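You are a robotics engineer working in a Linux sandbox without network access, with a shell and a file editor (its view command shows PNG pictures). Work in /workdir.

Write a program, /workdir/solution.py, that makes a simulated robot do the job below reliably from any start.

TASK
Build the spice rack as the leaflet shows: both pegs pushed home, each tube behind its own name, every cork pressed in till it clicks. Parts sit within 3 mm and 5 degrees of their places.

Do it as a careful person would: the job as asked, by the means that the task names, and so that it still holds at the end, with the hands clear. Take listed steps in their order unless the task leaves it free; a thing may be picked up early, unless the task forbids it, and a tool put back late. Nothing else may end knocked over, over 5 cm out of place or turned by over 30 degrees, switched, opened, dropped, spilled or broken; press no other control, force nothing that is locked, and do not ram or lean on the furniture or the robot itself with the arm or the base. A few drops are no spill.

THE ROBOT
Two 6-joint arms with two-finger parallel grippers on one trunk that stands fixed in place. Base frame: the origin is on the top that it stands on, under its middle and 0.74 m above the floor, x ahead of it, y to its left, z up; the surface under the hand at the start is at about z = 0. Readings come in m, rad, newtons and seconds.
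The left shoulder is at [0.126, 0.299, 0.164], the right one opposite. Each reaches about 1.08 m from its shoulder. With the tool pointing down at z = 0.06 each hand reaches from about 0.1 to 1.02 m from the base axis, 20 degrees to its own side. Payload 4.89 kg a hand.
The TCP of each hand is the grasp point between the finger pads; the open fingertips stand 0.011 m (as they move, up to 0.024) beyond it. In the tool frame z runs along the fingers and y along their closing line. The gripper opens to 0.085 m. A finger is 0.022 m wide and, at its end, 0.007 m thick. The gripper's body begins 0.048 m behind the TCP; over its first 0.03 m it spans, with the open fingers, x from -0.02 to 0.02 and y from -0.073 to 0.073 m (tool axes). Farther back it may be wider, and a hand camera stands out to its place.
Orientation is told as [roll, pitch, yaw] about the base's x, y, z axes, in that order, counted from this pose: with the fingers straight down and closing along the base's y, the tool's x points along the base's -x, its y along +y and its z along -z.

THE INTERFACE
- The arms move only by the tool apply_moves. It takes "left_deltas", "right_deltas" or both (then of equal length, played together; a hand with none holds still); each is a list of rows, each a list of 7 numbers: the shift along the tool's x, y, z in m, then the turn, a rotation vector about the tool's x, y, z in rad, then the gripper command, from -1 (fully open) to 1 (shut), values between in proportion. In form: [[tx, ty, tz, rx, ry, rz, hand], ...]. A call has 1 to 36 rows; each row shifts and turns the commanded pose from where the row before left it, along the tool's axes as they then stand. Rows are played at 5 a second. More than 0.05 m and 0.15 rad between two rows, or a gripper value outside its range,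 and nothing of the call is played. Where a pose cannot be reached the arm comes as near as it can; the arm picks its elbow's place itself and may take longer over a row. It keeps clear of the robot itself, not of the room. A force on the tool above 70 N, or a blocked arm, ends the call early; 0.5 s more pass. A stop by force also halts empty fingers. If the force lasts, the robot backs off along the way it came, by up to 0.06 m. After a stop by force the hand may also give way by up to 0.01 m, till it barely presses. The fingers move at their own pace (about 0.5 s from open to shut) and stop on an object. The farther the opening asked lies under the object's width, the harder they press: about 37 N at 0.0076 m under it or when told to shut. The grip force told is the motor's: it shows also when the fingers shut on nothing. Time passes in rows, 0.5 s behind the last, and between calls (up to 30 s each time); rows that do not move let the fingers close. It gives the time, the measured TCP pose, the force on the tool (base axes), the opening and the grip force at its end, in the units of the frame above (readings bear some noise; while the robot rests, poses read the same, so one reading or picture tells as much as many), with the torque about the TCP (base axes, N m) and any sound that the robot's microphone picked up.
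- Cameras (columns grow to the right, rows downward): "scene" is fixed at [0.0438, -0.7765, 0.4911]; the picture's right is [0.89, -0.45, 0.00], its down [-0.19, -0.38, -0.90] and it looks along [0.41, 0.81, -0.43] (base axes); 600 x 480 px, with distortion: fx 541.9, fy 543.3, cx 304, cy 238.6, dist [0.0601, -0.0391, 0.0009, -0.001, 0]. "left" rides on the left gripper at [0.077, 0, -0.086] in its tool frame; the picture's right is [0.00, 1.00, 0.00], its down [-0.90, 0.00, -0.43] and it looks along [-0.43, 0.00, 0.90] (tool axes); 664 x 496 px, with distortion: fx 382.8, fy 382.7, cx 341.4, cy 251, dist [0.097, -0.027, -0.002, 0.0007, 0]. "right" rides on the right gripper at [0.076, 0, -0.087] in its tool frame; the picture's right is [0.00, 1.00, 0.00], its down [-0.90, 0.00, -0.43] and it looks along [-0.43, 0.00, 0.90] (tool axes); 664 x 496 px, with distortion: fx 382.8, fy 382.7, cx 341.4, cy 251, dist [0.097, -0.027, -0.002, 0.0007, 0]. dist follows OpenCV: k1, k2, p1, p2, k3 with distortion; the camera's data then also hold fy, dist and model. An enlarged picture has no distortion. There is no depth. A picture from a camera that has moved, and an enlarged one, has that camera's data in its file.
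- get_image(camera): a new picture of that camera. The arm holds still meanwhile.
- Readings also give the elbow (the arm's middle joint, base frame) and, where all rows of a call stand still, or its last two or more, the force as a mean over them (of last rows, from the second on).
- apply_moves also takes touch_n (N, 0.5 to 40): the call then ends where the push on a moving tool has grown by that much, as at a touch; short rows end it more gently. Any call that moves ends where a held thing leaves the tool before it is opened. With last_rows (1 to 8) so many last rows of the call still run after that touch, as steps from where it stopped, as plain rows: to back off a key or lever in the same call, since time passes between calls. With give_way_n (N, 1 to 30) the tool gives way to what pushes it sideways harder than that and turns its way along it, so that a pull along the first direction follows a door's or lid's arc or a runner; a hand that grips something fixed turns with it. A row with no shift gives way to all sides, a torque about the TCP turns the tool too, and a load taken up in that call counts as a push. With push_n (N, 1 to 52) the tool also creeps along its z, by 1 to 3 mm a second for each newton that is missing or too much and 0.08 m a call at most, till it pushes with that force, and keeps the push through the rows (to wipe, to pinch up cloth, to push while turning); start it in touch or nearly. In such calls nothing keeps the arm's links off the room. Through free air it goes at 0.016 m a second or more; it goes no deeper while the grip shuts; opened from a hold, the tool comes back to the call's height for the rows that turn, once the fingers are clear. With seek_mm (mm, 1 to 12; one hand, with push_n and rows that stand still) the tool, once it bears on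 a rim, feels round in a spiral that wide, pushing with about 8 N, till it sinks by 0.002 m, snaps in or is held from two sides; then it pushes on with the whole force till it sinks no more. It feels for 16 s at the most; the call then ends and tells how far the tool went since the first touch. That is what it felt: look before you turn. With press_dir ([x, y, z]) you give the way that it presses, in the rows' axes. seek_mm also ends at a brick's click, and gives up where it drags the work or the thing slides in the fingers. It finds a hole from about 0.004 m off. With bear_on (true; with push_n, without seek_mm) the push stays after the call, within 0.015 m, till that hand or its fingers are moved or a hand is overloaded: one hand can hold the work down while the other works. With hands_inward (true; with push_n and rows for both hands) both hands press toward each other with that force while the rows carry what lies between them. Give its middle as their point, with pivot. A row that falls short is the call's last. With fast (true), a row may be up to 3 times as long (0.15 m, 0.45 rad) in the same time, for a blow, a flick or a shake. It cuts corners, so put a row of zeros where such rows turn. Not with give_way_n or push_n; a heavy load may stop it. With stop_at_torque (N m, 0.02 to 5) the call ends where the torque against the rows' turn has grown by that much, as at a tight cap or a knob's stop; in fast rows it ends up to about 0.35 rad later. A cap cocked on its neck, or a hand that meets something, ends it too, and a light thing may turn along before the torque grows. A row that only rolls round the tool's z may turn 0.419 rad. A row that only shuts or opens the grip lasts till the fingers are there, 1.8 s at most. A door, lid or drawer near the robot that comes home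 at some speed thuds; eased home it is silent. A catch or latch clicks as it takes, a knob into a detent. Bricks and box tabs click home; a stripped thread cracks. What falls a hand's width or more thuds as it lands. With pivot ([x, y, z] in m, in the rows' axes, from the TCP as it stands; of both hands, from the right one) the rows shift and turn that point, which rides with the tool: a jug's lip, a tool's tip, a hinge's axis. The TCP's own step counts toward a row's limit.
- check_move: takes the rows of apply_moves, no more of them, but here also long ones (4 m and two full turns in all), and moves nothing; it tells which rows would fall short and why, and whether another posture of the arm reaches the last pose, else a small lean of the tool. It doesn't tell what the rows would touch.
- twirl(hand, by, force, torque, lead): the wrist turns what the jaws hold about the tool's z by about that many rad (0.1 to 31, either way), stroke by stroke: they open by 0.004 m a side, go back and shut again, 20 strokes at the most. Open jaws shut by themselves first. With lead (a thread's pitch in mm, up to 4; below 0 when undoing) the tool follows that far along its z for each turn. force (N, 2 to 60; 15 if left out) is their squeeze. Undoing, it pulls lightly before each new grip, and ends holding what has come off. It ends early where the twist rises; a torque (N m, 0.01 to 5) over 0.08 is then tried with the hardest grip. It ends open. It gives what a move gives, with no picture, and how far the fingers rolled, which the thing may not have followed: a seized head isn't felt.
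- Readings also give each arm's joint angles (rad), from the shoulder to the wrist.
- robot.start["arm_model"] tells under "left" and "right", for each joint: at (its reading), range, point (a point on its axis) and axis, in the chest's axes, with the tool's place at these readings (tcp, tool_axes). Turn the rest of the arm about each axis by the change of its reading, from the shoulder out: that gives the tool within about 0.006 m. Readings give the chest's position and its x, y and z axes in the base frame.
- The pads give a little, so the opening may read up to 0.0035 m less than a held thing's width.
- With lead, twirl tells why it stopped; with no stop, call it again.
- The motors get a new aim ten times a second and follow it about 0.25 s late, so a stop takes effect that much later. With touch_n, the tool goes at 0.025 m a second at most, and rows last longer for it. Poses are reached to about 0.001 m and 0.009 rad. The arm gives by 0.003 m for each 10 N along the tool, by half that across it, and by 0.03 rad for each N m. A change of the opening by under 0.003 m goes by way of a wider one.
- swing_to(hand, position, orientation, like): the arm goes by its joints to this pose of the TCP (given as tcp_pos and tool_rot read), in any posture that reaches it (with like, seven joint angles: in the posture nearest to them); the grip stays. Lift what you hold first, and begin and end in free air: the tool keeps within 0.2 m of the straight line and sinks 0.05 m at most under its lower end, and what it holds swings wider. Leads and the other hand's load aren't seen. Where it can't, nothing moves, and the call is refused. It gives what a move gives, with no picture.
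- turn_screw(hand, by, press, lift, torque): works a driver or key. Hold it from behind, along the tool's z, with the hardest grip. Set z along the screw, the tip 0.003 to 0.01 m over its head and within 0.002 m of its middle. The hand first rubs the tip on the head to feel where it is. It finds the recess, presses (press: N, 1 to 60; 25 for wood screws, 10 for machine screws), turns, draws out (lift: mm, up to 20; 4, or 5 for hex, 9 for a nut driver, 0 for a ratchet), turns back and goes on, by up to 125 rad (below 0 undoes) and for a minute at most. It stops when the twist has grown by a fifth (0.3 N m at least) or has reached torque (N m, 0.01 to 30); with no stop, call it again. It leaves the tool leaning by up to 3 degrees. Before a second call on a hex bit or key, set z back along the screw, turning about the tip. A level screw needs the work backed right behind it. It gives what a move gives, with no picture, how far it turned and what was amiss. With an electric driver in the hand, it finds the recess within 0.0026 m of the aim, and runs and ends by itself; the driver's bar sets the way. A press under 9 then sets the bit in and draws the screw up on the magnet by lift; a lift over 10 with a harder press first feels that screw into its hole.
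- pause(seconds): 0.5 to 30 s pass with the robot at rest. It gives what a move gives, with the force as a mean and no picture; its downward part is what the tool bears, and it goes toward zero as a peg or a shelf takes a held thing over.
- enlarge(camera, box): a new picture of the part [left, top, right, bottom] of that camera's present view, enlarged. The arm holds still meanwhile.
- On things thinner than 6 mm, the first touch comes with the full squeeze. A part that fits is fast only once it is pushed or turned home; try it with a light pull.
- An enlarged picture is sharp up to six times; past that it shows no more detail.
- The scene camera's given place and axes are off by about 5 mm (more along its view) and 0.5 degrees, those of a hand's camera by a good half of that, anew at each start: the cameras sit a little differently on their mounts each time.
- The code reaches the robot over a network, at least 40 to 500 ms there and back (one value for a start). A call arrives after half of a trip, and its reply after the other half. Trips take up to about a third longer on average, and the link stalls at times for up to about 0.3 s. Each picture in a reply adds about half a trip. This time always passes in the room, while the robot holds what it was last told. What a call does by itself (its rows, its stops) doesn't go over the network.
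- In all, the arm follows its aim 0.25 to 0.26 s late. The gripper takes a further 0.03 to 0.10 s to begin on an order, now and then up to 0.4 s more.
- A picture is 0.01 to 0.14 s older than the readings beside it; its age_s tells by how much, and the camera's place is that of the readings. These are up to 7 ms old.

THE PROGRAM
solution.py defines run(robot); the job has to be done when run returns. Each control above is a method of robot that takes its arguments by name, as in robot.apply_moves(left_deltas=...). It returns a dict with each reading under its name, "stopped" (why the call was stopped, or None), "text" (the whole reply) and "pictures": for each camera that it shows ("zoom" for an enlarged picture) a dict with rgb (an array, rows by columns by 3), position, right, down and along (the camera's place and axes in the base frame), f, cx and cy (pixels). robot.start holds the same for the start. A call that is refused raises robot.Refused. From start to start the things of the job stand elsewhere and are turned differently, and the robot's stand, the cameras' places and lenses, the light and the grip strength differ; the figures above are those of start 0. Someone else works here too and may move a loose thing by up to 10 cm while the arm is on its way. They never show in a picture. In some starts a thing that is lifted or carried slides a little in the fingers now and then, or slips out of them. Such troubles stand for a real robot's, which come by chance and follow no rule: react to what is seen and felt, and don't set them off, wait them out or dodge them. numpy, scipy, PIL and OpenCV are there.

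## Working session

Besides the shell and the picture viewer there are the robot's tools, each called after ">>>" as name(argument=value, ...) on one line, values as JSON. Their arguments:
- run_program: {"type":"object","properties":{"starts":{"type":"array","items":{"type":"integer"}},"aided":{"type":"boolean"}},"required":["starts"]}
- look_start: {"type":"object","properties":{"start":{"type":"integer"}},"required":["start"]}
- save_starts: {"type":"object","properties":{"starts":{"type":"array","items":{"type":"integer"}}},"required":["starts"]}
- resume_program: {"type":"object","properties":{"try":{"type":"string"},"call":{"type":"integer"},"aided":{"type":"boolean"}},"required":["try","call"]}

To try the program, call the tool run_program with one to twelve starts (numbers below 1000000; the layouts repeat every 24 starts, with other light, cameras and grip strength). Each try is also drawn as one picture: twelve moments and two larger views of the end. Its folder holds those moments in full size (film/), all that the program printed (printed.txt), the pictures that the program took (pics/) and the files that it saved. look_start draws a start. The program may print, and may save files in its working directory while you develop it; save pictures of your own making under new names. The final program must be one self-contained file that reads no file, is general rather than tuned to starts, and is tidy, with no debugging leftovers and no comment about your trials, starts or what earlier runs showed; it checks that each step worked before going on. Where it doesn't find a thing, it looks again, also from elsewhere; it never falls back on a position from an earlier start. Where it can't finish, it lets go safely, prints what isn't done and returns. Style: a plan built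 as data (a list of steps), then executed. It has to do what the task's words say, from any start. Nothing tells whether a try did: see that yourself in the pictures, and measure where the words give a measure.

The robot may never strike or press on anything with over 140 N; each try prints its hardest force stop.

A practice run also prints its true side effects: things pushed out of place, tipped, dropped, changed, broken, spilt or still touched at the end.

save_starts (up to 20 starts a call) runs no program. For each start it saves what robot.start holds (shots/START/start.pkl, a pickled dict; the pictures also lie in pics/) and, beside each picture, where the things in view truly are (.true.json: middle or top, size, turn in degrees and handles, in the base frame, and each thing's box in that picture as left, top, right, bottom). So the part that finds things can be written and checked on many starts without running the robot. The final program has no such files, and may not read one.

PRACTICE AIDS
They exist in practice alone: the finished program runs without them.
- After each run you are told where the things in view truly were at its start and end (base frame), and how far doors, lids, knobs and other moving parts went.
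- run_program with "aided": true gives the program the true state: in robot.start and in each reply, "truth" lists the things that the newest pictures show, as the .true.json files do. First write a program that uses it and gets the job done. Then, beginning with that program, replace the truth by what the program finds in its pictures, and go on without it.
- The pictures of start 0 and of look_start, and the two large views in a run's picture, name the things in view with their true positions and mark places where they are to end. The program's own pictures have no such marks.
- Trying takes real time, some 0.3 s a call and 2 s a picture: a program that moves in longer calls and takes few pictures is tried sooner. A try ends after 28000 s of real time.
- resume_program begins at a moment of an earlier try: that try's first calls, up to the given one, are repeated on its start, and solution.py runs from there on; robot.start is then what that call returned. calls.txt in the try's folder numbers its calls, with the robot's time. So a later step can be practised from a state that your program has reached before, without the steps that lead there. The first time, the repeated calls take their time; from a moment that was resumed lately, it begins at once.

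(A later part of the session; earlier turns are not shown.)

```bash
cd /workdir; cat src/d_arm.py src/e_plan.py
```

```text
# ---------------------------------------------------------------- moving an arm

MARGINS = (0.025, 0.012, 0.005)
LEVELS = (0.14, 0.2, 0.26, 0.32, 0.38, 0.46)
CAMERA = pose((0.0765, 0, -0.0865), turn((0, -0.445, 0)) @ turn((0, 0, np.pi / 2)))  # in the tool frame
DETOURS = [((x, 0, z), twist) for x, z in ((0, 0), (0.06, 0.03), (-0.06, 0.03), (0.14, 0.06), (-0.14, 0.06))
           for twist in (0, 0.5, -0.5)]


def aimed(eye, target, yaw):
    """The tool pose that has its camera at the eye, looking at the target."""
    along = (target - eye) / norm(target - eye)
    right = np.cross([np.cos(yaw), np.sin(yaw), 0], along)
    right /= norm(right)
    return pose(eye, np.c_[right, np.cross(along, right), along]) @ inv(CAMERA)


def straight(A, B, count):
    step = difference(B, A)
    return np.array([nudged(A, step * t) for t in np.linspace(0, 1, count + 1)[1:]])


def paced(poses):
    """Rows along a finely sampled leg, starting and ending slowly."""
    steps = np.array([difference(b, a) for a, b in zip(poses, poses[1:])])
    effort = np.maximum(norm(steps[:, :3]) / 0.042, norm(steps[:, 3:]) / 0.125)
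    effort = np.r_[0, np.cumsum(effort + 1e-9)]
    count = int(np.ceil(effort[-1])) + 2
    speed = np.minimum(1, 0.35 * np.minimum(np.arange(count) + 1, count - np.arange(count)))
    at = np.interp(np.cumsum(speed) / speed.sum() * effort[-1], effort, np.arange(len(poses)))
    index = np.minimum(at.astype(int), len(steps) - 1)
    return [nudged(poses[i], steps[i] * (a - i)) for i, a in zip(index, at)]


class Arm:
    """One arm with its gripper and camera. Every move starts from the measured pose."""

    def __init__(self, cell, hand):
        self.cell, self.hand = cell, hand
        self.gap = OPEN
        self.load = None
        self.hold = None  # the pose of the load in the tool frame
        self.width = None  # its width between the fingers
        self.origin = None  # and the pose at which it was taken
        self.mount = np.zeros(6)  # how the camera sits off its given place

    def read(self, name):
        return np.array(self.cell.reply[f"{self.hand}_{name}"])

    @property
    def T(self):
        return pose(self.read("tcp_pos"), Rotation.from_euler("xyz", self.read("tool_rot")).as_matrix()) @ DOWN

    @property
    def q(self):
        return inverse(self.hand, self.T)[0]

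    @property
    def other(self):
        return next(arm for arm in self.cell.arms if arm is not self)

    def riders(self):
        """Spheres of the gripper and its load, in the tool frame."""
        balls = gripper_spheres(self.read("finger_gap"))
        if self.load is None:
            return balls
        load = LOAD_SPHERES[self.load.kind]
        return np.vstack([balls, np.c_[place(self.hold, load[:, :3]), load[:, 3]]])

    def spheres(self, q):
        centres, radii = arm_spheres(self.hand, q, gripper_spheres(self.read("finger_gap")))
        return np.vstack([np.c_[centres[0], radii], FEET[self.hand]])

    def room(self, poses, riders, ignore=(), other_q=PARKED):
        ignore = [*ignore, self.load]
        return self.cell.table.room(self.hand, inverse(self.hand, poses), riders, self.other.spheres(other_q), ignore)

    def crowding(self, moves, riders, ignore=()):
        """For each list of poses, how tight it is there; infinite where the arm cannot go."""
        shape = np.shape(moves)[:2] + (-1,)
        things, robot = (gaps.reshape(shape).min(axis=1) for gaps in self.room(moves, riders, ignore))
        tight = np.exp(-things / 0.006).sum(axis=1) / 20 + np.exp(-np.maximum(robot, 0) / 0.015).sum(axis=1) / 5
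        elbow = inverse(self.hand, moves)[:, 2].reshape(shape[:2]).min(axis=1)
        tight += 3 * np.maximum(0, 1 - elbow)  # an outstretched arm is inexact
        return np.where((things.min(axis=1) > 1.5 * MM) & (robot.min(axis=1) > 2 * MM), tight, np.inf)

    def play(self, poses, still=0, **options):
        """Plays poses as rows and returns why the arm stopped early, or None."""
        command = 1 - 2 * self.gap / OPEN
        rows = []
        for A, B in zip([self.T] + list(poses), poses):
            D = inv(A) @ B
            rows.append([*D[:3, 3], *Rotation.from_matrix(D[:3, :3]).as_rotvec(), command])
        rows = np.array(rows + [[0.0] * 6 + [command]] * still)
        for chunk in np.array_split(rows, -(-len(rows) // 36)):
            reply = self.cell.move(**{self.hand + "_deltas": chunk.tolist()}, **options)
            if self.load and self.read("finger_gap") < self.width - 5 * MM:
                self.cell.table.forget(self.load)
                lost, self.load = self.load, None
                raise Trouble(f"the {lost.kind} slipped out of the fingers")
            if "out of reach" in reply["text"]:
                raise Trouble(f"the {self.hand} arm fell short of a pose")
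            if reply["stopped"]:
                return reply["stopped"]
        return None

    def grip(self, gap):
        self.gap = gap
        self.play([], still=1)

    def glide(self, goal):
        """A straight move through free air."""
        stopped = self.play(paced([self.T, goal]), still=1)
        if stopped:
            raise Trouble(stopped)

    def aim(self, goal):
        """Glides to the goal and takes up what error is left."""
        self.glide(goal)
        for _ in range(4):
            miss = difference(goal, self.T)
            if norm(miss[:3]) < 0.3 * MM and norm(miss[3:]) < 0.003:
                break
            self.play([nudged(self.T, 0.7 * miss)], still=1)

    def feel(self, goal, force, pace=2.5 * MM):
        """Moves slowly toward the goal, and tells whether a touch ended the move."""
        count = int(norm(goal[:3, 3] - self.T[:3, 3]) / pace) + 1
        return self.play(straight(self.T, goal, count), touch_n=force) is not None

    def route(self, goal):
        """Legs to the goal that keep clear of everything: up, across by the joints, and down."""
        riders, other_q, dice = self.riders(), self.other.q, self.cell.dice
        near, robot = self.room([self.T, goal], riders, other_q=other_q)
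        from_robot = np.clip(robot.min(axis=0) - 2 * MM, -0.03, 0)

        def clear(leg, need):
            things, robot = self.room(leg, riders, other_q=other_q)
            return (things >= need).all() and (robot >= from_robot).all()

        def lifts(T, room):
            heights = [0] + [level - T[2, 3] for level in LEVELS if level > T[2, 3] + 0.01]
            legs = [[T, *straight(T, raised(T, height), 12)] for height in heights]
            return [leg for leg in legs if clear(leg, np.minimum(room - 2 * MM, MARGINS[-1]))]

        def across(A, B):
            qa, qb = inverse(self.hand, [A, B])
            count = int(np.nan_to_num(np.abs(qb - qa).max()) / 0.03) + 2
            return forward(self.hand, np.linspace(qa, qb, count))[0]

        ups, downs = lifts(self.T, near[0]), lifts(goal, near[1])
        for margin in MARGINS:
            need = np.minimum(margin, near.min(axis=0) - 2 * MM)
            if margin > MARGINS[-1]:
                need[WRIST:] = margin
            pairs = list(product(*([leg for leg in legs if clear(leg[-1], need)] for legs in (ups, downs))))
            for up, down in sorted(pairs, key=lambda pair: pair[0][-1][2, 3] ** 2 + pair[1][-1][2, 3] ** 2):
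                if clear(across(up[-1], down[-1]), need):
                    return [up, across(up[-1], down[-1]), down[::-1]]
            for _ in range(80 if pairs else 0):
                up, down = pairs[dice.integers(len(pairs))]
                via = flat(*dice.uniform((0.25, -0.3, 0.2, -np.pi), (0.6, 0.3, 0.55, np.pi))) @ DOWN
                legs = [across(up[-1], via), across(via, down[-1])]
                if all(clear(leg, need) for leg in legs):
                    return [up, *legs, down[::-1]]
        raise Trouble(f"no clear way for the {self.hand} arm")

    def travel(self, goal):
        legs = [leg for leg in self.route(goal) if norm(difference(leg[0], leg[-1])) > MM]
        stopped = self.play([T for leg in legs for T in paced(leg)], still=1)
        if stopped:
            raise Trouble(stopped)

    def park(self):
        if np.abs(self.q - PARKED).max() > 0.05:
            self.travel(forward(self.hand, PARKED)[0][0])

    def look(self):
        picture = self.cell.robot.get_image(camera=self.hand)["pictures"][self.hand]
        return View(picture, self, np.vstack([TRUNK] + [arm.spheres(arm.q) for arm in self.cell.arms]))

    def look_from(self, eye, target, yaw):
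        """A view of the target from as near to the eye point and yaw as the arm gets."""
        self.other.park()
        for shift, twist in DETOURS:
            goal = aimed(np.add(eye, shift), target, yaw + twist)
            if np.isfinite(self.crowding([[goal, raised(goal, -0.02)]], self.riders())):
                self.travel(goal)
                return self.look()
        raise Trouble(f"the {self.hand} camera cannot be brought over that place")


# ---------------------------------------------------------------- the plan

@dataclass(frozen=True, eq=False)
class Step:
    """Builds one part in: it is put at a seat that is given in the frame of another part."""
    name: str
    kind: str
    onto: str
    seat: np.ndarray


PLAN = [
    *(Step(f"upright {n}", "upright", "plinth", flat(x * MM, ROW * MM, 10 * MM)) for n, x in enumerate(ENDS, 1)),
    Step("rail", "rail", "plinth", flat(0, ROW * MM, 76 * MM)),
    *(Step(f"peg {n}", "peg", f"upright {n}", flat(0, -14 * MM, 84.5 * MM)) for n in (1, 2)),
    *(Step(f"tube {n}", "tube", "rail", flat(x * MM, 0, -62 * MM)) for n, x in enumerate(POCKETS, 1)),
    *(Step(f"cork {n}", "cork", f"tube {n}", flat(0, 0, 118 * MM)) for n in range(1, 8)),
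]


@dataclass(frozen=True)
class Handling:
    """How a kind of part is gripped and put in. Lengths are in mm, in the part's frame."""
    grips: list  # point, closing axis, width, and how far the fingertips pass the point
    spins: int  # turns about its z at which it looks the same
    entry: tuple  # from its seat to where the way in begins
    hovers: list  # from its seat to places where the camera sees that seat
    force: float  # newtons, at which the way in ends


X, Y = np.eye(3)[:2]
HANDLING = {
    "upright": Handling([((0, 0, 65), X, 18, 14), ((0, 0, 50), Y, 44, 8)], 2, (0, 0, 18), [(0, 0, 50)], 6),
    "rail": Handling([((0, 0, 7), Y, 44, 4)], 2, (0, 0, 39), [(0, 70, 70), (0, -90, 70)], 6),
    "peg": Handling([((0, -23, 0), X, 16, 5.5), ((0, -23, 0), -X, 16, 5.5)], 1, (0, -43, 0), [(0, 37, 55), (0, 10, 75)], 3),
    "tube": Handling([((0, 0, 105), Y, 24.4, 14)], 24, (0, 0, 80), [(0, 0, 100)], 6),
    "cork": Handling([((0, 0, 18.5), Y, 26.3, 8)], 24, (0, 0, 16), [(0, 0, 55)], 12),
}
LEANS = (0, 8, -8, 15, -15, 30, -30, 45, -45, 90, -90)
STAND_OFF = 0.06


@dataclass(eq=False)
class Seat:
    """Where a thing is to go; entry and hovers are shifts from there, as in Handling."""
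    T: np.ndarray
    entry: np.ndarray
    hovers: list


@dataclass(eq=False)
class Grasp:
    """A way to bring a thing to its seat."""
    cost: float
    arm: Arm
    thing: Thing
    hold: np.ndarray  # the thing's pose in the tool frame
    width: float
    opening: float
    spin: np.ndarray  # how the thing is turned in its seat, where it looks the same
    hover: int


@cache
def holds(kind):
    """Holds of a kind as (cost, pose in the tool frame, width, opening), the plainest first."""
    found = []
    for rank, (point, across, width, depth) in enumerate(HANDLING[kind].grips):
        for lean, shallower, slack in product(np.radians(LEANS), (0, 4, 9), (16, 7)):
            if shallower <= 11 * np.sin(abs(lean)) + 2:
                z = turn(lean * across) @ -UP
                tcp = np.array(point) * MM + z * ((depth - shallower) * MM - fingertip(width * MM))
                cost = 0.7 * rank + min(4 * abs(lean), 3) + shallower / 4 + (slack < 10)
                found.append((cost, inv(pose(tcp, np.c_[np.cross(across, z), across, z])), width * MM,
                              (width + slack) * MM))
    return sorted(found, key=lambda hold: hold[0])


def backed(tool, distance):
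    return tool @ pose((0, 0, -distance))


def seat_of(step, table):
    T, handling = table.named(step.onto).T @ step.seat, HANDLING[step.kind]
    return Seat(T, T[:3, :3] @ handling.entry * MM, np.array(handling.hovers) @ T[:3, :3].T * MM)


def resting_place(T):
    return Seat(T, 0.025 * UP, [0.06 * UP])


def best_grasp(arms, things, seat):
    """The arm, thing and hold that bring one of the things to the seat most easily, or None."""
    kind = things[0].kind
    spins = np.array([flat(yaw=yaw) for yaw in np.linspace(0, 2 * np.pi, HANDLING[kind].spins, endpoint=False)])
    best = None

    def from_above(tools):
        return (tools[:, 2, 2] < -0.6) & (np.abs(tools[:, 2, 1]) < 0.1)

    for (plain, hold, width, opening), arm in product(holds(kind), arms):
        plain += 0.5 * (np.abs(arm.other.q - PARKED).max() > 0.05)
        fingers, puts = gripper_spheres(opening), seat.T @ spins @ inv(hold)
        if best and plain > best.cost or not from_above(puts).any():
            continue
        putting = np.array([arm.crowding([[T, backed(T, STAND_OFF), shifted(T, seat.entry), shifted(T, hover)]
                                          for T in puts], fingers, things) for hover in seat.hovers])
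        putting[:, ~from_above(puts)] = np.inf
        for thing in things if np.isfinite(putting).any() else []:
            takes = thing.T @ spins @ inv(hold)
            if not from_above(takes).any():
                continue
            taking = arm.crowding([[T, backed(T, STAND_OFF / 2), backed(T, STAND_OFF), raised(T, 0.05)]
                                   for T in takes], fingers, [thing])
            taking[~from_above(takes)] = np.inf
            roll, seat_roll = (np.nan_to_num(inverse(arm.hand, tools)[:, 5]) for tools in (takes, puts))
            costs = plain + thing.failures[arm.hand] + taking[:, None] + putting.min(axis=0)
            costs += 0.05 * (np.abs(roll[:, None] - seat_roll) + np.abs(roll[:, None]) + np.abs(seat_roll))
            if kind == "tube":  # its label is to face the way that the plinth's names do
                costs += 1 - np.eye(len(spins))
            i, j = np.unravel_index(np.argmin(costs), costs.shape)
            if costs[i, j] < (best.cost if best else np.inf):
                best = Grasp(costs[i, j], arm, thing, hold @ inv(spins[i]), width, opening,
                             spins[j] @ inv(spins[i]), int(np.argmin(putting[:, j])))
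    return best


def free_places(table, thing):
    """Poses at which the thing could be set down, in a mixed order, the roomy ones first."""
    others = [t for t in table.things if t is not thing]
    spots = np.mgrid[0.24:0.5:0.02, -0.36:0.4:0.02, 0:1].reshape(3, -1).T
    room = np.minimum(distance_to(others, spots), 0.08) - 0.1 * norm(spots - (0.35, -0.05, 0))
    for _ in range(4):
        spot = spots[np.argmax(room)]
        room[norm(spots - spot) < 0.1] = -1
        for (rest, _, _), yaw in product(RESTS[thing.kind], np.radians([0, 90, 180, 270, 45, 135, 225, 315])):
            T = flat(yaw=yaw) @ rest
            T = shifted(T, (spot - Thing(thing.kind, T).middle) * [1, 1, 0])
            if distance_to(others, place(T, fixed_edges(thing.kind)[:, :3])).min() > 0.012:
                yield T


def halfway(arms, table, things, seat):
    """A grasp and a resting place from which a thing that cannot go to its seat directly can."""
    for thing in things:
        for T in free_places(table, thing):
            grasp = best_grasp(arms, [thing], resting_place(T))
            if grasp:
                now, thing.T = thing.T, T @ grasp.spin
                onward, thing.T = best_grasp(arms, [thing], seat), now
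                if onward:
                    return grasp, resting_place(T)
    raise Trouble(f"no way to grip the {things[0].kind} and bring it to its seat")
```

```bash
cd /workdir; cat src/f_cell.py; cat dev/wrap.py
```

```text
# ---------------------------------------------------------------- carrying the plan out

STOCK = {"leaflet": 1, "rail": 1, "block": 1, "holder": 1, "tube": 7, "upright": 2, "peg": 2, "cork": 7}
SURVEY = {  # where each camera stands, half a metre up, and the point of the table that it looks at
    "left": [((0.47, 0.36), (0.52, 0.42)), ((0.28, 0.28), (0.3, 0.36)),
             ((0.48, 0.08), (0.54, 0.06)), ((0.22, 0.05), (0.2, 0.0))],
    "right": [((0.24, -0.16), (0.22, -0.32)), ((0.49, -0.22), (0.54, -0.38)),
              ((0.47, -0.08), (0.48, -0.14)), ((0.3, -0.02), (0.3, 0.02))],
}
ATTEMPTS = 6


def well_seen(thing, views, around):
    return sum(len(visible_edges(thing, view, around)[0]) for view in views) > 0.4 * len(fixed_edges(thing.kind))


def leaning(distance, angle):
    """The freedom of a part that stands in a socket."""
    return np.diag([0, 0, 0, angle, angle, 0])[3:5].tolist() + np.diag([distance] * 2 + [0] * 4)[:2].tolist()


def lying_freedom(thing, distance):
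    """How a thing on the table may be off: shifted, and turned by about as much at its ends."""
    radius = norm(fixed_edges(thing.kind)[:, :3] @ thing.T[:2, :3].T).max()
    round_side_up = thing.kind in ("tube", "cork") and abs(thing.T[2, 2]) > 0.9
    return sliding(distance, 0 if round_side_up else min(0.4, distance / radius))


class Cell:
    """The robot at its table."""

    def __init__(self, robot):
        self.robot, self.reply = robot, robot.start
        self.table, self.dice = Table(), np.random.default_rng(0)
        self.arms = [Arm(self, hand) for hand in HANDS]
        self.colours = None  # of the plinth's patches, in the order of its pockets

    def move(self, **arguments):
        self.reply = self.robot.apply_moves(**arguments)
        return self.reply

    # ---- finding things

    def survey(self, again=0):
        """Views of the whole table; each further survey takes them from other sides."""
        views = []
        for arm in self.arms[::-1]:
            for eye, target in SURVEY[arm.hand]:
                shift = self.dice.uniform(-0.06, 0.06, 3) * (again > 0)
                with suppress(Trouble):
                    views.append(arm.look_from(np.r_[eye, 0.5] + shift, np.r_[target, 0], 0.9 * np.sin(2 * again)))
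        return views

    def circle_over(self, arm, point, height, yaws):
        views = []
        for yaw in yaws:
            out = np.array([np.cos(yaw), np.sin(yaw), 0])
            centre = np.array([*point[:2], 0])
            with suppress(Trouble):
                views.append(arm.look_from(centre - 0.06 * out + height * UP, centre + 0.03 * out, yaw))
        return views

    def set_up(self):
        """Finds the plinth, calibrates both cameras on it, and then finds all else."""
        table = self.table
        for arm in self.arms:
            arm.glide(raised(arm.T, 0.42 - arm.T[2, 3]))
        for again in range(3):
            views = self.survey(again)
            own = {arm: [view for view in views if view.arm is arm] for arm in self.arms}
            found = [(support(plinth, own[arm], []), plinth) for arm in self.arms
                     for plinth in search("plinth", 1, own[arm], [], table.low, table.high)]
            if not found:
                continue
            plinth = max(found, key=lambda pair: pair[0])[1]
            for arm, side in zip(self.arms, (0.6, -0.6)):
                own[arm] += self.circle_over(arm, plinth.middle, 0.33, side + np.array([-1.9, -0.6, 0.6, 1.9]))
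            if all(calibrate(arm, plinth, [v for v in own[arm] if well_seen(plinth, [v], [])]) for arm in self.arms):
                break
        else:
            raise Trouble("the plinth was not found")
        views = sum(own.values(), [])
        plinth.name, plinth.built = "plinth", True
        table.things = [plinth] + search("leaflet", 1, views, [plinth], table.low, table.high)
        table.high = np.array([border(views, table.things, 0, 0.66, 0.9) or table.high[0],
                               border(views, table.things, 1, 0.52, 0.9) or table.high[1]])
        table.low[1] = border(views, table.things, 1, -0.44, -0.8) or table.low[1]
        self.colours = patch_colours(plinth, views, table.things)
        self.take_stock(views)

    def take_stock(self, views):
        """Drops from the model what the views show to be gone, and seeks all that is missing."""
        table = self.table
        for thing in [t for t in table.things if not t.built and well_seen(t, views, table.things)]:
            if fit(thing, views, lying_freedom(thing, 0.004), table.things) < FOUND:
                table.forget(thing)
        if well_seen(table.anchor, views, table.things) and not self.follow_rack(views):
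            for plinth in search("plinth", 1, views, [t for t in table.things if not t.built], table.low, table.high):
                table.move_rack(table.named("plinth"), plinth.T)
        for kind, count in STOCK.items():
            missing = count - len(table.all(kind))
            if missing and kind == "tube":
                self.find_tubes(views)
            elif missing:
                table.things += search(kind, missing, views, table.things, table.low, table.high)
        table.last_seen = None

    def find_tubes(self, views):
        """Adds the missing tubes, each named after the patch on the plinth that has its colour."""
        table = self.table
        wanted = [n for n in range(7) if table.named(f"tube {n + 1}") is None]
        tubes = [tube for holder in table.all("holder") for tube in tubes_in(holder, views, table.things)]
        if not tubes:
            return
        colours = [tube_colour(tube, views, table.things + tubes) for tube in tubes]
        unlike = cdist(colours, self.colours[wanted], "sqeuclidean")
        for i, j in zip(*linear_sum_assignment(unlike)):
            if unlike[i, j] < 0.5:
                tubes[i].name = f"tube {wanted[j] + 1}"
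                table.things.append(tubes[i])

    def look_again(self):
        """Looks round the place where a thing went missing."""
        point = self.table.last_seen
        arm = self.arms[int(point[1] > 0)]
        self.take_stock(self.circle_over(arm, point, 0.45, (-1.2, 0, 1.2)))

    def parts_for(self, step):
        for again in range(1, 4):
            if self.table.last_seen is not None:
                self.look_again()
            parts = [t for t in self.table.all(step.kind) if not t.built and t.name in ("", step.name)]
            if parts:
                return parts
            self.take_stock(self.survey(again))
        raise LookupError(f"{step.name} was not found")

    def follow_rack(self, views):
        """Measures where the rack stands now; tells whether it was found."""
        anchor = self.table.anchor
        before = anchor.T
        found = fit(anchor, views, sliding(0.006, 0.025), self.table.things) > FOUND
        now, anchor.T = anchor.T, before
        if found:
            self.table.move_rack(anchor, now)
        return found

    # ---- taking and putting

    def pick(self, grasp):
        arm, thing, table = grasp.arm, grasp.thing, self.table
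        arm.other.park()
        arm.gap = grasp.opening
        for _ in range(3):
            before = thing.T
            arm.travel(backed(thing.T @ inv(grasp.hold), STAND_OFF))
            if fit(thing, [arm.look()], lying_freedom(thing, 0.008), table.things) < FOUND:
                table.forget(thing)
                raise Trouble(f"the {thing.kind} is not where it was")
            if norm(difference(thing.T, before) * [1, 1, 1, 0.05, 0.05, 0.05]) < 5 * MM:
                break
        tool = thing.T @ inv(grasp.hold)
        if np.isinf(arm.crowding([[tool, backed(tool, STAND_OFF / 2)]], arm.riders(), [thing])):
            raise Trouble(f"no room to grip the {thing.kind} that way")
        arm.aim(backed(tool, 0.045))
        if arm.feel(tool, 5, pace=4 * MM):
            table.forget(thing)
            raise Trouble(f"the fingers met something on their way to the {thing.kind}")
        arm.aim(tool)
        arm.grip(0)
        if abs(arm.read("finger_gap") - grasp.width) > 3.5 * MM:
            arm.grip(grasp.opening)
            table.forget(thing)
            raise Trouble(f"the fingers did not shut on the {thing.kind}")
        off = difference(inv(arm.T) @ thing.T, grasp.hold)
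        arm.load, arm.width = thing, grasp.width
        arm.hold = nudged(grasp.hold, off * [1, 0, 1, 0, 0, 0])  # the fingers centre what they grip
        arm.origin = thing.T
        if arm.feel(raised(arm.T, 0.03), 20, pace=5 * MM):
            raise Trouble(f"the {thing.kind} does not come free")

    def measure_hold(self, arm, view):
        """Measures how the load sits in the fingers, where it may have slid or swung."""
        thing, tool = arm.load, arm.T
        thing.T = tool @ arm.hold
        x, y, z = tool[:3, :3].T
        lever = thing.T[:3, 3] - place(tool, (0, 0, 0.015))
        freedom = np.array([0.15 * np.r_[np.cross(y, lever), y], np.r_[0.008 * z, 0, 0, 0],
                            np.r_[0.004 * x, 0, 0, 0], np.r_[0.0005 * y, 0, 0, 0]])
        if fit(thing, [view], freedom, self.table.things) < FOUND:
            raise Trouble(f"the {thing.kind} is not seen as it should be in the fingers")
        arm.hold = inv(tool) @ thing.T

    def measure_seat(self, step, view):
        table = self.table
        if not self.follow_rack([view]):
            table.last_seen = table.anchor.middle
            raise Trouble("the rack is not where it was")
        base = table.named(step.onto)
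        if base is not table.anchor and base.kind != "plinth":
            if fit(base, [view], np.array(leaning(0.001, 0.03)), table.things) < FOUND:
                raise Trouble(f"{base.name} is not seen in its place")

    def lead_in(self, arm, T, entry, force):
        """Brings the load from above into pose T by way of the entry; returns how far it fell short."""
        goal = T @ inv(arm.hold)
        start, way = shifted(goal, entry), -entry / norm(entry)
        if np.isinf(arm.crowding([[start, goal]], gripper_spheres(arm.width + 7 * MM))):
            raise Trouble(f"no room to put the {arm.load.kind} in that way")
        arm.glide(raised(start, max(0, arm.T[2, 3] - start[2, 3])))
        arm.aim(start)
        arm.feel(shifted(goal, 1.5 * MM * way), force)
        return (goal[:3, 3] - arm.T[:3, 3]) @ way

    def let_go(self, arm, opening):
        thing, arm.load = arm.load, None
        thing.T = arm.T @ arm.hold
        arm.grip(opening)
        arm.glide(backed(arm.T, STAND_OFF))

    def set_down(self, arm, T, opening):
        """Puts the load down on the table, or back into the holder, at pose T."""
        thing, place = arm.load, resting_place(T)
        arm.travel(shifted(T @ inv(arm.hold), place.hovers[0]))
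        with suppress(Trouble):
            self.measure_hold(arm, arm.look())
        self.lead_in(arm, T, place.entry, 4)
        self.let_go(arm, opening)
        thing.T = T

    def put_in(self, grasp, step):
        arm, thing, table = grasp.arm, grasp.thing, self.table
        for _ in range(3):
            seat = seat_of(step, table)
            arm.travel(shifted(seat.T @ grasp.spin @ inv(arm.hold), seat.hovers[grasp.hover]))
            view = arm.look()
            self.measure_hold(arm, view)
            self.measure_seat(step, view)
            seat = seat_of(step, table)
            short = self.lead_in(arm, seat.T @ grasp.spin, seat.entry, HANDLING[step.kind].force)
            if short < 1.5 * MM:
                self.let_go(arm, grasp.opening)
                thing.T, thing.name, thing.built = seat.T, step.name, True
                return
            print(f"{step.name}: stopped {short / MM:.0f} mm short of its seat")
            arm.glide(shifted(seat.T @ grasp.spin @ inv(arm.hold), 1.1 * seat.entry))
        raise Trouble("it does not go in")

    def confirm(self, step, views):
        """Tells whether the views show the step's part in its seat."""
        thing, seat = self.table.named(step.name), seat_of(step, self.table)
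        self.follow_rack(views)
        seen = Thing(thing.kind, thing.T)
        others = [t for t in self.table.things if t is not thing]
        freedom = np.array([np.r_[0.004 * seat.entry / norm(seat.entry), 0, 0, 0], *leaning(0.001, 0.02)])
        score = fit(seen, views, freedom, others)
        return score > FOUND and norm(seen.middle - Thing(thing.kind, seat_of(step, self.table).T).middle) < 3 * MM

    def build(self, step):
        """Carries one step out, trying anew after each trouble."""
        for _ in range(ATTEMPTS):
            grasp = None
            try:
                parts, seat = self.parts_for(step), seat_of(step, self.table)
                grasp = best_grasp(self.arms, parts, seat)
                if grasp is None:
                    grasp, place = halfway(self.arms, self.table, parts, seat)
                    self.pick(grasp)
                    self.set_down(grasp.arm, place.T @ grasp.spin, grasp.opening)
                    continue
                self.pick(grasp)
                self.put_in(grasp, step)
                if not self.confirm(step, [grasp.arm.look()]):
                    print(f"{step.name}: not confirmed")
                return
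            except Trouble as trouble:
                print(f"{step.name}: {trouble}")
                if grasp:
                    grasp.thing.failures[grasp.arm.hand] += 0.7
                    if grasp.arm.load:
                        self.set_down(grasp.arm, grasp.arm.origin, grasp.opening)
                    grasp.arm.glide(raised(grasp.arm.T, max(0, 0.2 - grasp.arm.T[2, 3])))
        raise Trouble(f"{step.name} could not be built in")


def run(robot):
    cell, left = Cell(robot), list(PLAN)
    try:
        cell.set_up()
        while left:
            cell.build(left[0])
            left.pop(0)
    except (Trouble, LookupError, robot.Refused) as trouble:
        print("Stopped:", trouble)
    for arm in cell.arms:
        with suppress(Trouble):
            arm.park()
    print("Not done: " + ", ".join(step.name for step in left) if left else "The rack is built.")


# ================= dev logging (not part of the final program)
import pickle as _pk, time as _tm, traceback as _tb, sys as _sys
np.set_printoptions(precision=1, suppress=True, linewidth=200)
_L = open('log.txt', 'w'); _REC = []; _N = [0]; _CELL = [None]
def _log(*a): print(*a, file=_L, flush=True)
_print = print
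def print(*a, **k):
    _print(*a, **k)
    if 'file' not in k: _log('!!', *a)
_look0 = Arm.look
def _look(self):
    v = _look0(self); v.n = _N[0]; _N[0] += 1
    _REC.append(('view', v.n, self.hand, {a.hand: (a.q, float(a.read('finger_gap'))) for a in self.cell.arms}, self.T, {k: x for k, x in v.lens.items() if k != 'rgb'})); return v
Arm.look = _look
_fit0 = fit
def fit(thing, views, freedom, around=()):
    T0 = thing.T; who = _sys._getframe(1).f_code.co_name; s = _fit0(thing, views, freedom, around)
    if who not in ('search', 'calibrate', '<listcomp>', 'tubes_in'):
        d = difference(thing.T, T0); d[:3] = thing.middle - Thing(thing.kind, T0).middle
        R = views[0].arm.T[:3, :3]; d = np.r_[d[:3] @ R, d[3:] @ R]
        _log(f'   fit {who} {thing.kind} v{[v.n for v in views]} s={s:.2f} d(tool)={d * 1e3}')
        _REC.append(('fit', who, thing.kind, T0, thing.T, [v.n for v in views], {v.arm.hand: v.arm.mount for v in views}, np.array(freedom), [(t.kind, t.T) for t in around if t is not thing], s))
    return s
_move0 = Cell.move
_CALLS = [0]
def _move(self, **k):
    r = _move0(self, **k); h = next(iter(k))[:-7]; _CALLS[0] += 1
    ex = [l for l in r['text'].split('\n') if not l.startswith(('time_s', 'left_', 'right_', 'chest', 'left joints', 'right joints', 'truth')) and l.strip()]
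    if ex or r['stopped'] or 'touch_n' in k or norm(np.array(r[h + '_ft_force'])) > 3:
        _log(f"   call {_CALLS[0] + _N[0]} t={r['time_s']:.0f} {h} {_sys._getframe(3).f_code.co_name} F={np.array(r[h + '_ft_force'])} gap={r[h + '_finger_gap']}", *[e[:150] for e in ex])
    return r
Cell.move = _move
def _wrap(cls, name, say):
    f = getattr(cls, name)
    def g(self, *a, **k):
        r = None
        try:
            r = f(self, *a, **k); return r
        finally:
            _log(say(self, r, *a))
    setattr(cls, name, g)
_wrap(Cell, 'lead_in', lambda s, r, arm, *a: f'   short {r if r is None else round(r * 1e3, 1)}')
_wrap(Cell, 'take_stock', lambda s, r, v: f'stock {dict(Counter(t.kind for t in s.table.things))} {s.table.low * 1e3} {s.table.high * 1e3}')
_pick0 = Cell.pick
def _pick(self, g):
    _log(f"pick {g.thing.kind} {g.thing.name} at {g.thing.middle * 1e3} {g.arm.hand} cost {g.cost:.1f} lean {np.degrees(np.arccos(np.clip(-g.hold[2, 2], -1, 1))):.0f} call {_CALLS[0] + _N[0]}"); _pick0(self, g)
Cell.pick = _pick
_build0 = Cell.build
def _build(self, st):
    _CELL[0] = self
    _REC.append(('state', st.name, _CALLS[0] + _N[0], [(t.kind, t.T, t.name, t.built) for t in self.table.things], {a.hand: a.mount for a in self.arms}, self.table.low, self.table.high, self.colours))
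    _log(f"== {st.name} call {_CALLS[0] + _N[0]} t={self.reply['time_s']:.0f}"); _build0(self, st)
Cell.build = _build
_run0 = run
def run(robot):
    t0 = _tm.time()
    try: _run0(robot)
    except Exception: print(_tb.format_exc()[-900:])
    _print(f'real {_tm.time() - t0:.0f}s cpu {_tm.process_time():.0f}s calls {_CALLS[0]} pics {_N[0]}')
    _pk.dump(_REC, open('rec.pkl', 'wb'))
```

```bash
cd /workdir; cat src/c1_edges.py src/c2_search.py; cat dev/off.py dev/mont.py dev/build.sh
```

```text
# ---------------------------------------------------------------- pictures and edge fitting

def grain_of(tone):
    """Cosine and sine of twice the angle of the edge's normal at each pixel; 0 off edges."""
    smooth = cv2.GaussianBlur(tone, (0, 0), 1.0)
    slope = np.gradient(smooth, axis=1) + 1j * np.gradient(smooth, axis=0)
    grain = (slope ** 2).sum(axis=2) / ((np.abs(slope) ** 2).sum(axis=2) + 0.02 ** 2)
    return np.dstack([grain.real, grain.imag]).astype(np.float32)


class View:
    """One picture of a hand camera, with what is needed to compare a model with it."""

    def __init__(self, picture, arm, robot_spheres):
        self.arm, self.lens = arm, picture
        self.given = pose(picture["position"], np.c_[picture["right"], picture["down"], picture["along"]])
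        self.rgb = picture["rgb"].astype(np.float32)
        self.size = np.array(self.rgb.shape[1::-1])
        red, green, blue = np.moveaxis(np.log(self.rgb + 12), 2, 0)
        self.tone = np.dstack([(red + green + blue) / 3, red - blue, green - (red + blue) / 2])
        self.grain = grain_of(self.tone)
        self.robot_depth = self.depth_of(robot_spheres)

    @property
    def T(self):
        return self.given @ pose(self.arm.mount[:3], turn(self.arm.mount[3:]))

    @property
    def eye(self):
        return self.T[:3, 3]

    @cached_property
    def table_tone(self):
        points = np.mgrid[0.05:0.7:0.01, -0.48:0.58:0.01, 0:1].reshape(3, -1).T
        return np.median(sample(self.tone, self.project(points[self.shows(points)])), axis=0)

    def depth_of(self, spheres):
        """Distance to the nearest sphere along the ray of every fourth pixel."""
        lens = self.lens
        matrix = np.array([[lens["f"], 0, lens["cx"]], [0, lens["fy"], lens["cy"]], [0, 0, 1]])
        pixels = np.dstack(np.meshgrid(*(np.arange(2.0, n + 2, 4) for n in self.size)))
        rays = cv2.undistortPoints(pixels.reshape(-1, 1, 2), matrix, np.array(lens["dist"]))[:, 0]
        rays = np.c_[rays, np.ones(len(rays))]
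        rays /= norm(rays)[:, None]
        depth = np.full(len(rays), 9.0)
        for centre, radius in zip(place(inv(self.given), spheres[:, :3]), spheres[:, 3]):
            if norm(centre) > radius + 0.02:
                along = rays @ centre
                hit = (along > 0) & (centre @ centre - along ** 2 < radius ** 2)
                depth[hit] = np.minimum(depth[hit], along[hit])
        return cv2.erode(depth.reshape(pixels.shape[:2]), np.ones((3, 3)))

    def project(self, points):
        lens, T = self.lens, self.T
        d = (points - T[:3, 3]) @ T[:3, :3]
        x, y = (np.clip(d[..., i] / np.maximum(d[..., 2], 1e-6), -1.4, 1.4) for i in (0, 1))
        k1, k2, p1, p2, k3 = lens["dist"]
        r2 = np.minimum(x * x + y * y, 1.5)
        scale = 1 + r2 * (k1 + r2 * (k2 + r2 * k3))
        return np.stack([lens["f"] * (x * scale + 2 * p1 * x * y + p2 * (r2 + 2 * x * x)) + lens["cx"],
                         lens["fy"] * (y * scale + p1 * (r2 + 2 * y * y) + 2 * p2 * x * y) + lens["cy"]], -1)

    def shows(self, points):
        """Which points are in the picture and not behind the robot."""
        uv = self.project(points)
        u, v = np.moveaxis(np.clip(uv, 0, self.size - 1).astype(int) // 4, -1, 0)
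        framed = ((uv > 5) & (uv < self.size - 6)).all(axis=-1)
        return framed & (norm(points - self.eye) < self.robot_depth[v, u])

    def pixels_per_metre(self, point):
        return self.lens["f"] / norm(point - self.eye)


def sample(image, uv):
    rows = uv.reshape(len(uv), -1, 2).astype(np.float32)
    found = cv2.remap(image, rows, None, cv2.INTER_LINEAR)
    return found.reshape(uv.shape[:-1] + image.shape[2:])


def hidden(things, eye, points):
    """Which points lie behind one of the things."""
    blocked = np.zeros(len(points), bool)
    for thing in things:
        start = place(inv(thing.T), eye)
        ray = place(inv(thing.T), points) - start + 1e-9
        for s in SOLIDS[thing.kind]:
            o, half = start - s[:3], s[3:6] + [s[6], s[6], 0] - 0.3 * MM
            a, b = (-half - o) / ray, (half - o) / ray
            near, far = np.minimum(a, b).max(axis=1), np.maximum(a, b).min(axis=1)
            if s[6]:
                speed = (ray[:, :2] ** 2).sum(axis=1)
                middle = -ray[:, :2] @ o[:2] / speed
                chord = np.sqrt(np.maximum(middle ** 2 - (o[:2] @ o[:2] - half[0] ** 2) / speed, 0))
                near, far = np.maximum(near, middle - chord), np.minimum(far, middle + chord)
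            blocked |= (near < far) & (near < 1) & (far > 0)
    return blocked


def visible_edges(thing, view, around):
    """The thing's edge points (own frame) that the view shows, their pixels and normals."""
    edges = outline(thing.kind, place(inv(thing.T), view.eye))
    points = place(thing.T, edges[:, :3])
    keep = view.shows(points)
    keep[keep] = ~hidden([t for t in around if t is not thing] + [thing], view.eye, points[keep])
    uv = view.project(points[keep])
    along = view.project(place(thing.T, edges[keep, :3] + 0.1 * MM * edges[keep, 3:])) - uv
    return edges[keep, :3], uv, along[:, ::-1] * [1, -1] / (norm(along)[:, None] + 1e-12)


def agreement(grain, uv, normals):
    """From -1 to 1: how well edges at these pixels run as the normals say."""
    doubled = np.c_[normals[:, 0] ** 2 - normals[:, 1] ** 2, 2 * normals[:, 0] * normals[:, 1]]
    return (sample(grain, uv) * doubled).sum(axis=-1)


def support(thing, views, around):
    """How well the views bear the thing out; about 0 where there is nothing."""
    marks = [np.zeros(8)]
    for view in views:
        _, uv, normals = visible_edges(thing, view, around)
        if len(uv):
            marks.append(agreement(view.grain, uv, normals))
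    return float(np.concatenate(marks).mean())


def sweep(thing, views, freedom, around):
    """Moves the thing to the best pose on a grid over the first three rows of its freedom."""
    sights = [(view, *visible_edges(thing, view, around)) for view in views]
    sights = [sight for sight in sights if len(sight[1]) > 8]
    if not sights:
        return
    grain = max(1.2 * MM, 1.4 / max(sight[0].pixels_per_metre(thing.middle) for sight in sights))
    arms = outline(thing.kind, UP)[:, :3] @ thing.T[:3, :3].T
    reach = [norm(row[:3] + np.cross(row[3:], arms)).max() for row in freedom[:3]]
    axes = [np.linspace(-1, 1, 2 * min(int(r / grain), 12) + 1) * (r > grain) for r in reach]
    grid = np.stack(np.meshgrid(*axes), axis=-1).reshape(-1, len(axes))
    steps = grid @ freedom[:3]
    turns = turn(steps[:, 3:]) @ thing.T[:3, :3]
    total, count = 0, 0
    for view, local, _, normals in sights:
        some = slice(None, None, len(local) * len(sights) // 400 + 1)
        points = np.einsum("nij,kj->nki", turns, local[some]) + (thing.T[:3, 3] + steps[:, :3])[:, None]
        blurred = cv2.GaussianBlur(view.grain, (0, 0), 0.6 * grain * view.pixels_per_metre(thing.middle))
        total = total + agreement(blurred, view.project(points), normals[some]).sum(axis=1)
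        count += points.shape[1]
    thing.T = nudged(thing.T, steps[np.argmax(total / count - 0.02 * (grid ** 2).sum(axis=1))])


def matches(thing, view, around, reach):
    """For each visible edge point, the nearest clear edge along its normal in the picture."""
    local, uv, normals = visible_edges(thing, view, around)
    if len(uv) < 8:
        return None
    scale = view.pixels_per_metre(thing.middle)
    reach = max(1.5, reach * scale)
    offsets = np.arange(-reach - 2, reach + 2.01, 0.25)
    aside = normals[:, None, None, ::-1] * [1, -1] * np.linspace(-1.5, 1.5, 4)[:, None]
    colours = sample(view.rgb, uv[:, None, None] + normals[:, None, None] * offsets[:, None, None] + aside)
    colours = colours.mean(axis=2)
    slope = 4 * norm(gaussian_filter1d(colours, 3, axis=1, order=1)) / (colours.mean(axis=(1, 2))[:, None] + 20)
    peak = (slope > np.roll(slope, 1, axis=1)) & (slope >= np.roll(slope, -1, axis=1))
    peak &= np.abs(offsets) <= reach
    best = np.argmax(np.sqrt(slope) * peak * np.exp(-0.8 * (offsets / reach) ** 2), axis=1)
    strength = (slope * peak)[np.arange(len(best)), best]
    good = strength > 0.02
    target = uv + normals * offsets[best, None]
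    return view, local[good], target[good], normals[good] / scale, np.minimum(strength[good] / 0.12, 1)


def least_squares(found, apply, size, tolerance):
    """Finds x (prior: within 1) such that the pose apply(x) lays the edges on their matches."""
    found = [match for match in found if match is not None]
    x = np.zeros(size)

    def misses(x):
        T = apply(x)
        return np.concatenate([((view.project(place(T, local)) - target) * normals).sum(axis=1)
                               for view, local, target, normals, _ in found])

    for _ in range(4 if found else 0):
        miss = misses(x)
        slope = np.array([misses(x + 1e-3 * e) - miss for e in np.eye(size)]) / 1e-3
        weight = np.concatenate([match[4] for match in found]) / (1 + (miss / tolerance) ** 2) / MM ** 2
        x = x - np.linalg.solve(slope * weight @ slope.T + np.eye(size), slope * weight @ miss + x)
    return apply(x)


def fit(thing, views, freedom, around=()):
    """Moves the thing, within the rows of its freedom, onto its edges; returns its support."""
    around = [t for t in around if norm(t.middle - thing.middle) < 0.4]
    sweep(thing, views, freedom, around)
    for reach in (2 * MM, 1.2 * MM, 0.8 * MM):
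        found = [matches(thing, view, around, reach) for view in views]
        start = thing.T
        thing.T = least_squares(found, lambda x: nudged(start, x @ freedom), len(freedom), reach / 3)
    return support(thing, views, around)


def sliding(distance, angle):
    """The freedom of a thing that lies on the table."""
    return np.diag([distance, distance, 0, 0, 0, angle])[[0, 1, 5]]


def calibrate(arm, plinth, views, around=()):
    """Finds how the arm's camera sits, and the plinth with it, from views all round the plinth."""
    found = []
    for view in views:
        seen = Thing("plinth", plinth.T)
        if fit(seen, [view], sliding(0.014, 0.04), around) > FOUND:
            found.append(matches(seen, view, around, 1.5 * MM))
    spread = np.repeat([5 * MM, 0.01], 3)
    for reach in (6 * MM, 1.5 * MM, 0.8 * MM):
        start, mount = plinth.T, arm.mount

        def apply(x):
            arm.mount = mount + x[3:] * spread
            return nudged(start, x[:3] @ sliding(0.02, 0.05))

        plinth.T = least_squares(found, apply, 9, reach / 3)
        found = [matches(plinth, view, around, 1.2 * MM) for view in views]
    return sum(support(plinth, [view], around) > 0.65 for view in views) >= 3


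# ---------------------------------------------------------------- searching the table

FOUND = 0.45
CELL = 2.5 * MM


def tipped(height, x=0.0, y=0.0):
    return pose((0, 0, height * MM), turn(np.radians((x, y, 0))))


# Ways to rest on the table: the pose, the range of its turn, and the heights at which it is sought.
RESTS = {
    "plinth": [(tipped(0), (0, 360), (24,))],
    "leaflet": [(tipped(4, x=60), (-120, -60), (4,))],
    "holder": [(tipped(0), (0, 180), (26,))],
    "rail": [(tipped(0), (0, 180), (12,))],
    "block": [(tipped(0), (0, 180), (20,))],
    "upright": [(tipped(0), (0, 180), (45, 85)), (tipped(22, x=90), (0, 360), (30,)),
                (tipped(9, y=90), (0, 360), (16,))],
    "peg": [(tipped(8), (0, 360), (11,))],
    "cork": [(tipped(0), (0, 1), (22,))],
}
NOT_WOOD = ("plinth", "leaflet")
SLOTS = [(27 * i, 29 if i % 2 == 0 else -29) for i in range(-3, 4)]


def silhouette(view, things):
    mask = np.zeros(view.rgb.shape[:2], np.uint8)
    corners = np.array([(x, y, z) for x in (-1, 1) for y in (-1, 1) for z in (-1, 1)])
    for thing in things:
        for s in SOLIDS[thing.kind]:
            points = s[:3] + corners * (s[3:6] + MM)
            if s[6]:
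                points = (points[:2, None] + circle((0, 0, 0), s[6] / MM)[:, :3]).reshape(-1, 3)
            points = np.linspace(points[:, None], points[None, ::len(points) // 8], 5).reshape(-1, 3)
            cv2.fillConvexPoly(mask, cv2.convexHull(view.project(place(thing.T, points)).astype(np.int32)), 1)
    return mask


def layer(kind, views, masks, grid):
    """A level cut through all views: how wooden it is, or for other stuff how its edges run."""
    lowest, total, count = 1, 0, 0
    for view, mask in zip(views, masks):
        uv = view.project(grid)
        shown = (view.shows(grid) & (sample(mask, uv) == 0))[..., None]
        tone = sample(view.tone, uv) - view.table_tone
        value = grain_of(tone) if kind in NOT_WOOD else np.clip(tone[..., 1:2] / 0.35, 0, 1)
        lowest, total, count = np.minimum(lowest, np.where(shown, value, 1)), total + value * shown, count + shown
    mean = total / np.maximum(count, 1)
    return mean if kind in NOT_WOOD else (mean + lowest * (count > 0)) / 2


def pattern(kind, T, z, cells):
    """What the layer at height z holds around a thing of this kind at pose T."""
    if kind in NOT_WOOD:
        edges = fixed_edges(kind)
        points, along = place(T, edges[:, :3]), edges[:, 3:] @ T[:3, :3].T
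        level = np.abs(points[:, 2] - z) < 2 * MM
        doubled = np.c_[along[:, 0] ** 2 - along[:, 1] ** 2, -2 * along[:, 0] * along[:, 1]]
        kernel = np.zeros((2 * cells + 1, 2 * cells + 1, 2))
        np.add.at(kernel, tuple(np.round(points[level, :2] / CELL).astype(int).T + cells), doubled[level])
        return kernel / level.sum()
    span = np.arange(-cells, cells + 1) * CELL
    away = distance_from(SOLIDS[kind], place(inv(T), np.stack(np.meshgrid(span, span, z, indexing="ij"), -1)))
    inside, rim = away < 1.3 * MM, (away > 3 * MM) & (away < 9 * MM)
    return inside / inside.sum() - rim / rim.sum()


def candidates(kind, views, known, low, high, count):
    """Poses at which the layers look most like the kind."""
    masks = [silhouette(view, known) for view in views]
    xs, ys = (np.arange(a, b, CELL) for a, b in zip(low, high))
    radius = norm(fixed_edges(kind)[:, :3]).max()
    poses = []
    for rest, (first, last), heights in RESTS[kind]:
        grids = [np.stack(np.meshgrid(xs, ys, z * MM, indexing="ij"), -1)[:, :, 0] for z in heights]
        layers = np.dstack([layer(kind, views, masks, grid) for grid in grids]).astype(np.float32)
        peaks = []
        for yaw in np.arange(np.radians(first), np.radians(last), min(0.26, 8 * MM / radius)):
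            kernels = np.dstack([pattern(kind, flat(yaw=yaw) @ rest, z * MM, int(radius / CELL) + 5)
                                 for z in heights])
            score = sum(cv2.filter2D(layers[..., i], -1, kernels[..., i], borderType=cv2.BORDER_CONSTANT)
                        for i in range(layers.shape[2])) / len(heights)
            tops = np.argwhere((score > 0.12) & (score == cv2.dilate(score, np.ones((7, 7)))))
            peaks += [(score[i, j], xs[i], ys[j], yaw) for i, j in tops]
        chosen = []
        for peak in sorted(peaks, reverse=True):
            if len(chosen) < count and not any(np.hypot(peak[1] - p[1], peak[2] - p[2]) < 0.015
                                               and np.cos(peak[3] - p[3]) > 0.7 for p in chosen):
                chosen.append(peak)
        poses += [flat(x, y, 0, yaw) @ rest for _, x, y, yaw in chosen]
    return poses


def overlaps(thing, others):
    points = np.vstack([place(thing.T, 0.85 * fixed_edges(thing.kind)[:, :3]
                              + 0.15 * place(inv(thing.T), thing.middle)), thing.middle])
    return (distance_to(others, points) == 0).mean() > 0.1


def search(kind, count, views, known, low, high):
    """Up to count things of a kind that lie between low and high and are not among the known."""
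    radius = norm(fixed_edges(kind)[:, :2]).max()
    freedom = sliding(0.02, 0.03) if kind == "leaflet" else sliding(0.008, min(0.45, 0.012 / radius))
    rated = []
    for T in candidates(kind, views, known, low, high, count + 4):
        thing = Thing(kind, T)
        rated.append((fit(thing, views, freedom, known), thing))
    found = []
    for score, thing in sorted(rated, key=lambda pair: -pair[0]):
        if len(found) < count and score > FOUND and not overlaps(thing, known + found):
            found.append(thing)
    return found


def tubes_in(holder, views, known):
    """The tubes that stand in the holder, whichever way round it is."""
    ways = [[Thing("tube", holder.T @ flat(yaw=yaw) @ flat(x * MM, y * MM, 8 * MM)) for x, y in SLOTS]
            for yaw in (0, np.pi)]
    tubes = max(ways, key=lambda way: sum(support(tube, views, known + way) for tube in way))
    tubes = [tube for tube in tubes if distance_to([t for t in known if t.kind == "tube"], tube.middle) > 0]
    return [tube for tube in tubes if fit(tube, views, sliding(0.003, 0)[:2], known + tubes) > FOUND]


def border(views, known, axis, near, far):
    """Where the table ends along an axis: the first long straight edge from near to far."""
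    across = np.arange(0.1, 0.72, 0.01) if axis else np.arange(-0.5, 0.6, 0.015)
    for at in np.arange(near, far, np.sign(far - near) * 2 * MM):
        points = np.insert(np.c_[across, 0 * across], axis, at, axis=1)
        marks = [np.zeros(10)]
        for view in views:
            shown = points[view.shows(points) & ~hidden(known, view.eye, points)]
            if len(shown):
                uv = view.project(shown)
                along = view.project(shown + MM * np.eye(3)[1 - axis]) - uv
                marks.append(agreement(view.grain, uv, along[:, ::-1] * [1, -1] / norm(along)[:, None]))
        if np.concatenate(marks).mean() > 0.6:
            return at
    return None


def colour(thing, points, normals, views, around):
    """The chroma of the thing's surface at these points, against that of the table."""
    points, normals = place(thing.T, points), normals @ thing.T[:3, :3].T
    tones, weights = [np.zeros((1, 2))], [[1e-6]]
    for view in views:
        facing = ((view.eye - points) * normals).sum(axis=1) / norm(view.eye - points)
        good = (facing > 0.1) & view.shows(points) & ~hidden(around, view.eye, points)
        if good.any():
            uv = view.project(points[good])
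            tones.append((sample(view.tone, uv) - view.table_tone)[:, 1:])
            weights.append(facing[good] ** 2 * np.where(sample(view.rgb, uv).max(axis=1) < 245, 1, 0.02))
    chroma = np.average(np.vstack(tones), axis=0, weights=np.concatenate(weights))
    return chroma / (norm(chroma) + 0.15)


def patch_colours(plinth, views, around):
    spots = np.array([(x, y, 0) for x in (-10, 0, 10) for y in (-2, 2)])
    return np.array([colour(plinth, (centre + spots) * MM, UP + 0 * spots, views, around) for centre, _ in PATCHES])


def tube_colour(tube, views, around):
    rings = np.vstack([circle((0, 0, z), 12.3) for z in (28, 54, 101, 104)])
    return colour(tube, rings[:, :3], np.cross(rings[:, 3:], UP), views, around)
import glob,pickle,time,sys,os
os.chdir('/workdir'); sys.path.insert(0,'/workdir/dev')
for f in sorted(glob.glob('/workdir/src/[abc]*.py')): exec(compile(open(f).read(),f,'exec'))
FOUND=globals().get('FOUND',0.25)
from mont import mont
TRUTH=pickle.load(open('/workdir/dev/truth.pkl','rb'))
np.set_printoptions(precision=2,suppress=True,linewidth=170)
class A:
    def __init__(s,h): s.hand=h; s.mount=np.zeros(6)
def spheres(q,gap=.085):
    S=[TRUNK]
    for h in HANDS:
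        c,r=arm_spheres(h,q[h],gripper_spheres(gap)); S+=[np.c_[c[0],r],FEET[h]]
    return np.vstack(S)
def load(f):
    o=pickle.load(open(f,'rb')); arms={h:A(h) for h in HANDS}
    return arms,[View(x['pic'],arms[x['hand']],spheres(x['q'])) for x in o]
SETS={int(f.split('start')[1].split('/')[0]):f for f in sorted(glob.glob('/workdir/runs/01[56]_start*/survey.pkl'))}
def tr(s,name): return [t for t in TRUTH[s%24] if name in t['name']]
def draw(view,things,around=(),k=1):
    im=view.rgb[:,:,::-1].astype(np.uint8).copy(); im=cv2.resize(im,None,fx=k,fy=k,interpolation=cv2.INTER_CUBIC)
    for t in things:
        for u in (visible_edges(t,view,list(around) or things)[1]+.5)*k-.5: cv2.circle(im,(int(u[0]*16),int(u[1]*16)),10,(0,255,0),-1,cv2.LINE_AA,4)
    return im
import cv2,numpy as np,sys
def mont(files,cols=3,size=(664,496),out='/workdir/dev/a.png'):
    i=[]
    for f in files:
        im=cv2.imread(f) if isinstance(f,str) else f
        im=cv2.resize(im,size,interpolation=cv2.INTER_AREA if im.shape[1]>size[0] else cv2.INTER_CUBIC)
        if isinstance(f,str): cv2.putText(im,f[-28:],(4,14),0,0.45,(0,255,255),1)
        i.append(im)
    while len(i)%cols: i.append(np.zeros_like(i[0]))
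    cv2.imwrite(out,np.vstack([np.hstack(i[k:k+cols]) for k in range(0,len(i),cols)]))
if __name__=='__main__':
    mont(sys.argv[3:],int(sys.argv[2]),out='/workdir/dev/'+sys.argv[1]+'.png')
#!/bin/bash
cd /workdir; cat src/*.py > /tmp/core.py; python3 -m pyflakes /tmp/core.py 2>/dev/null
if [ "$1" = final ]; then cp /tmp/core.py solution.py; else cat /tmp/core.py dev/wrap.py > solution.py; fi
python3 -c "import ast;ast.parse(open('/workdir/solution.py').read())"; wc -l /tmp/core.py
```

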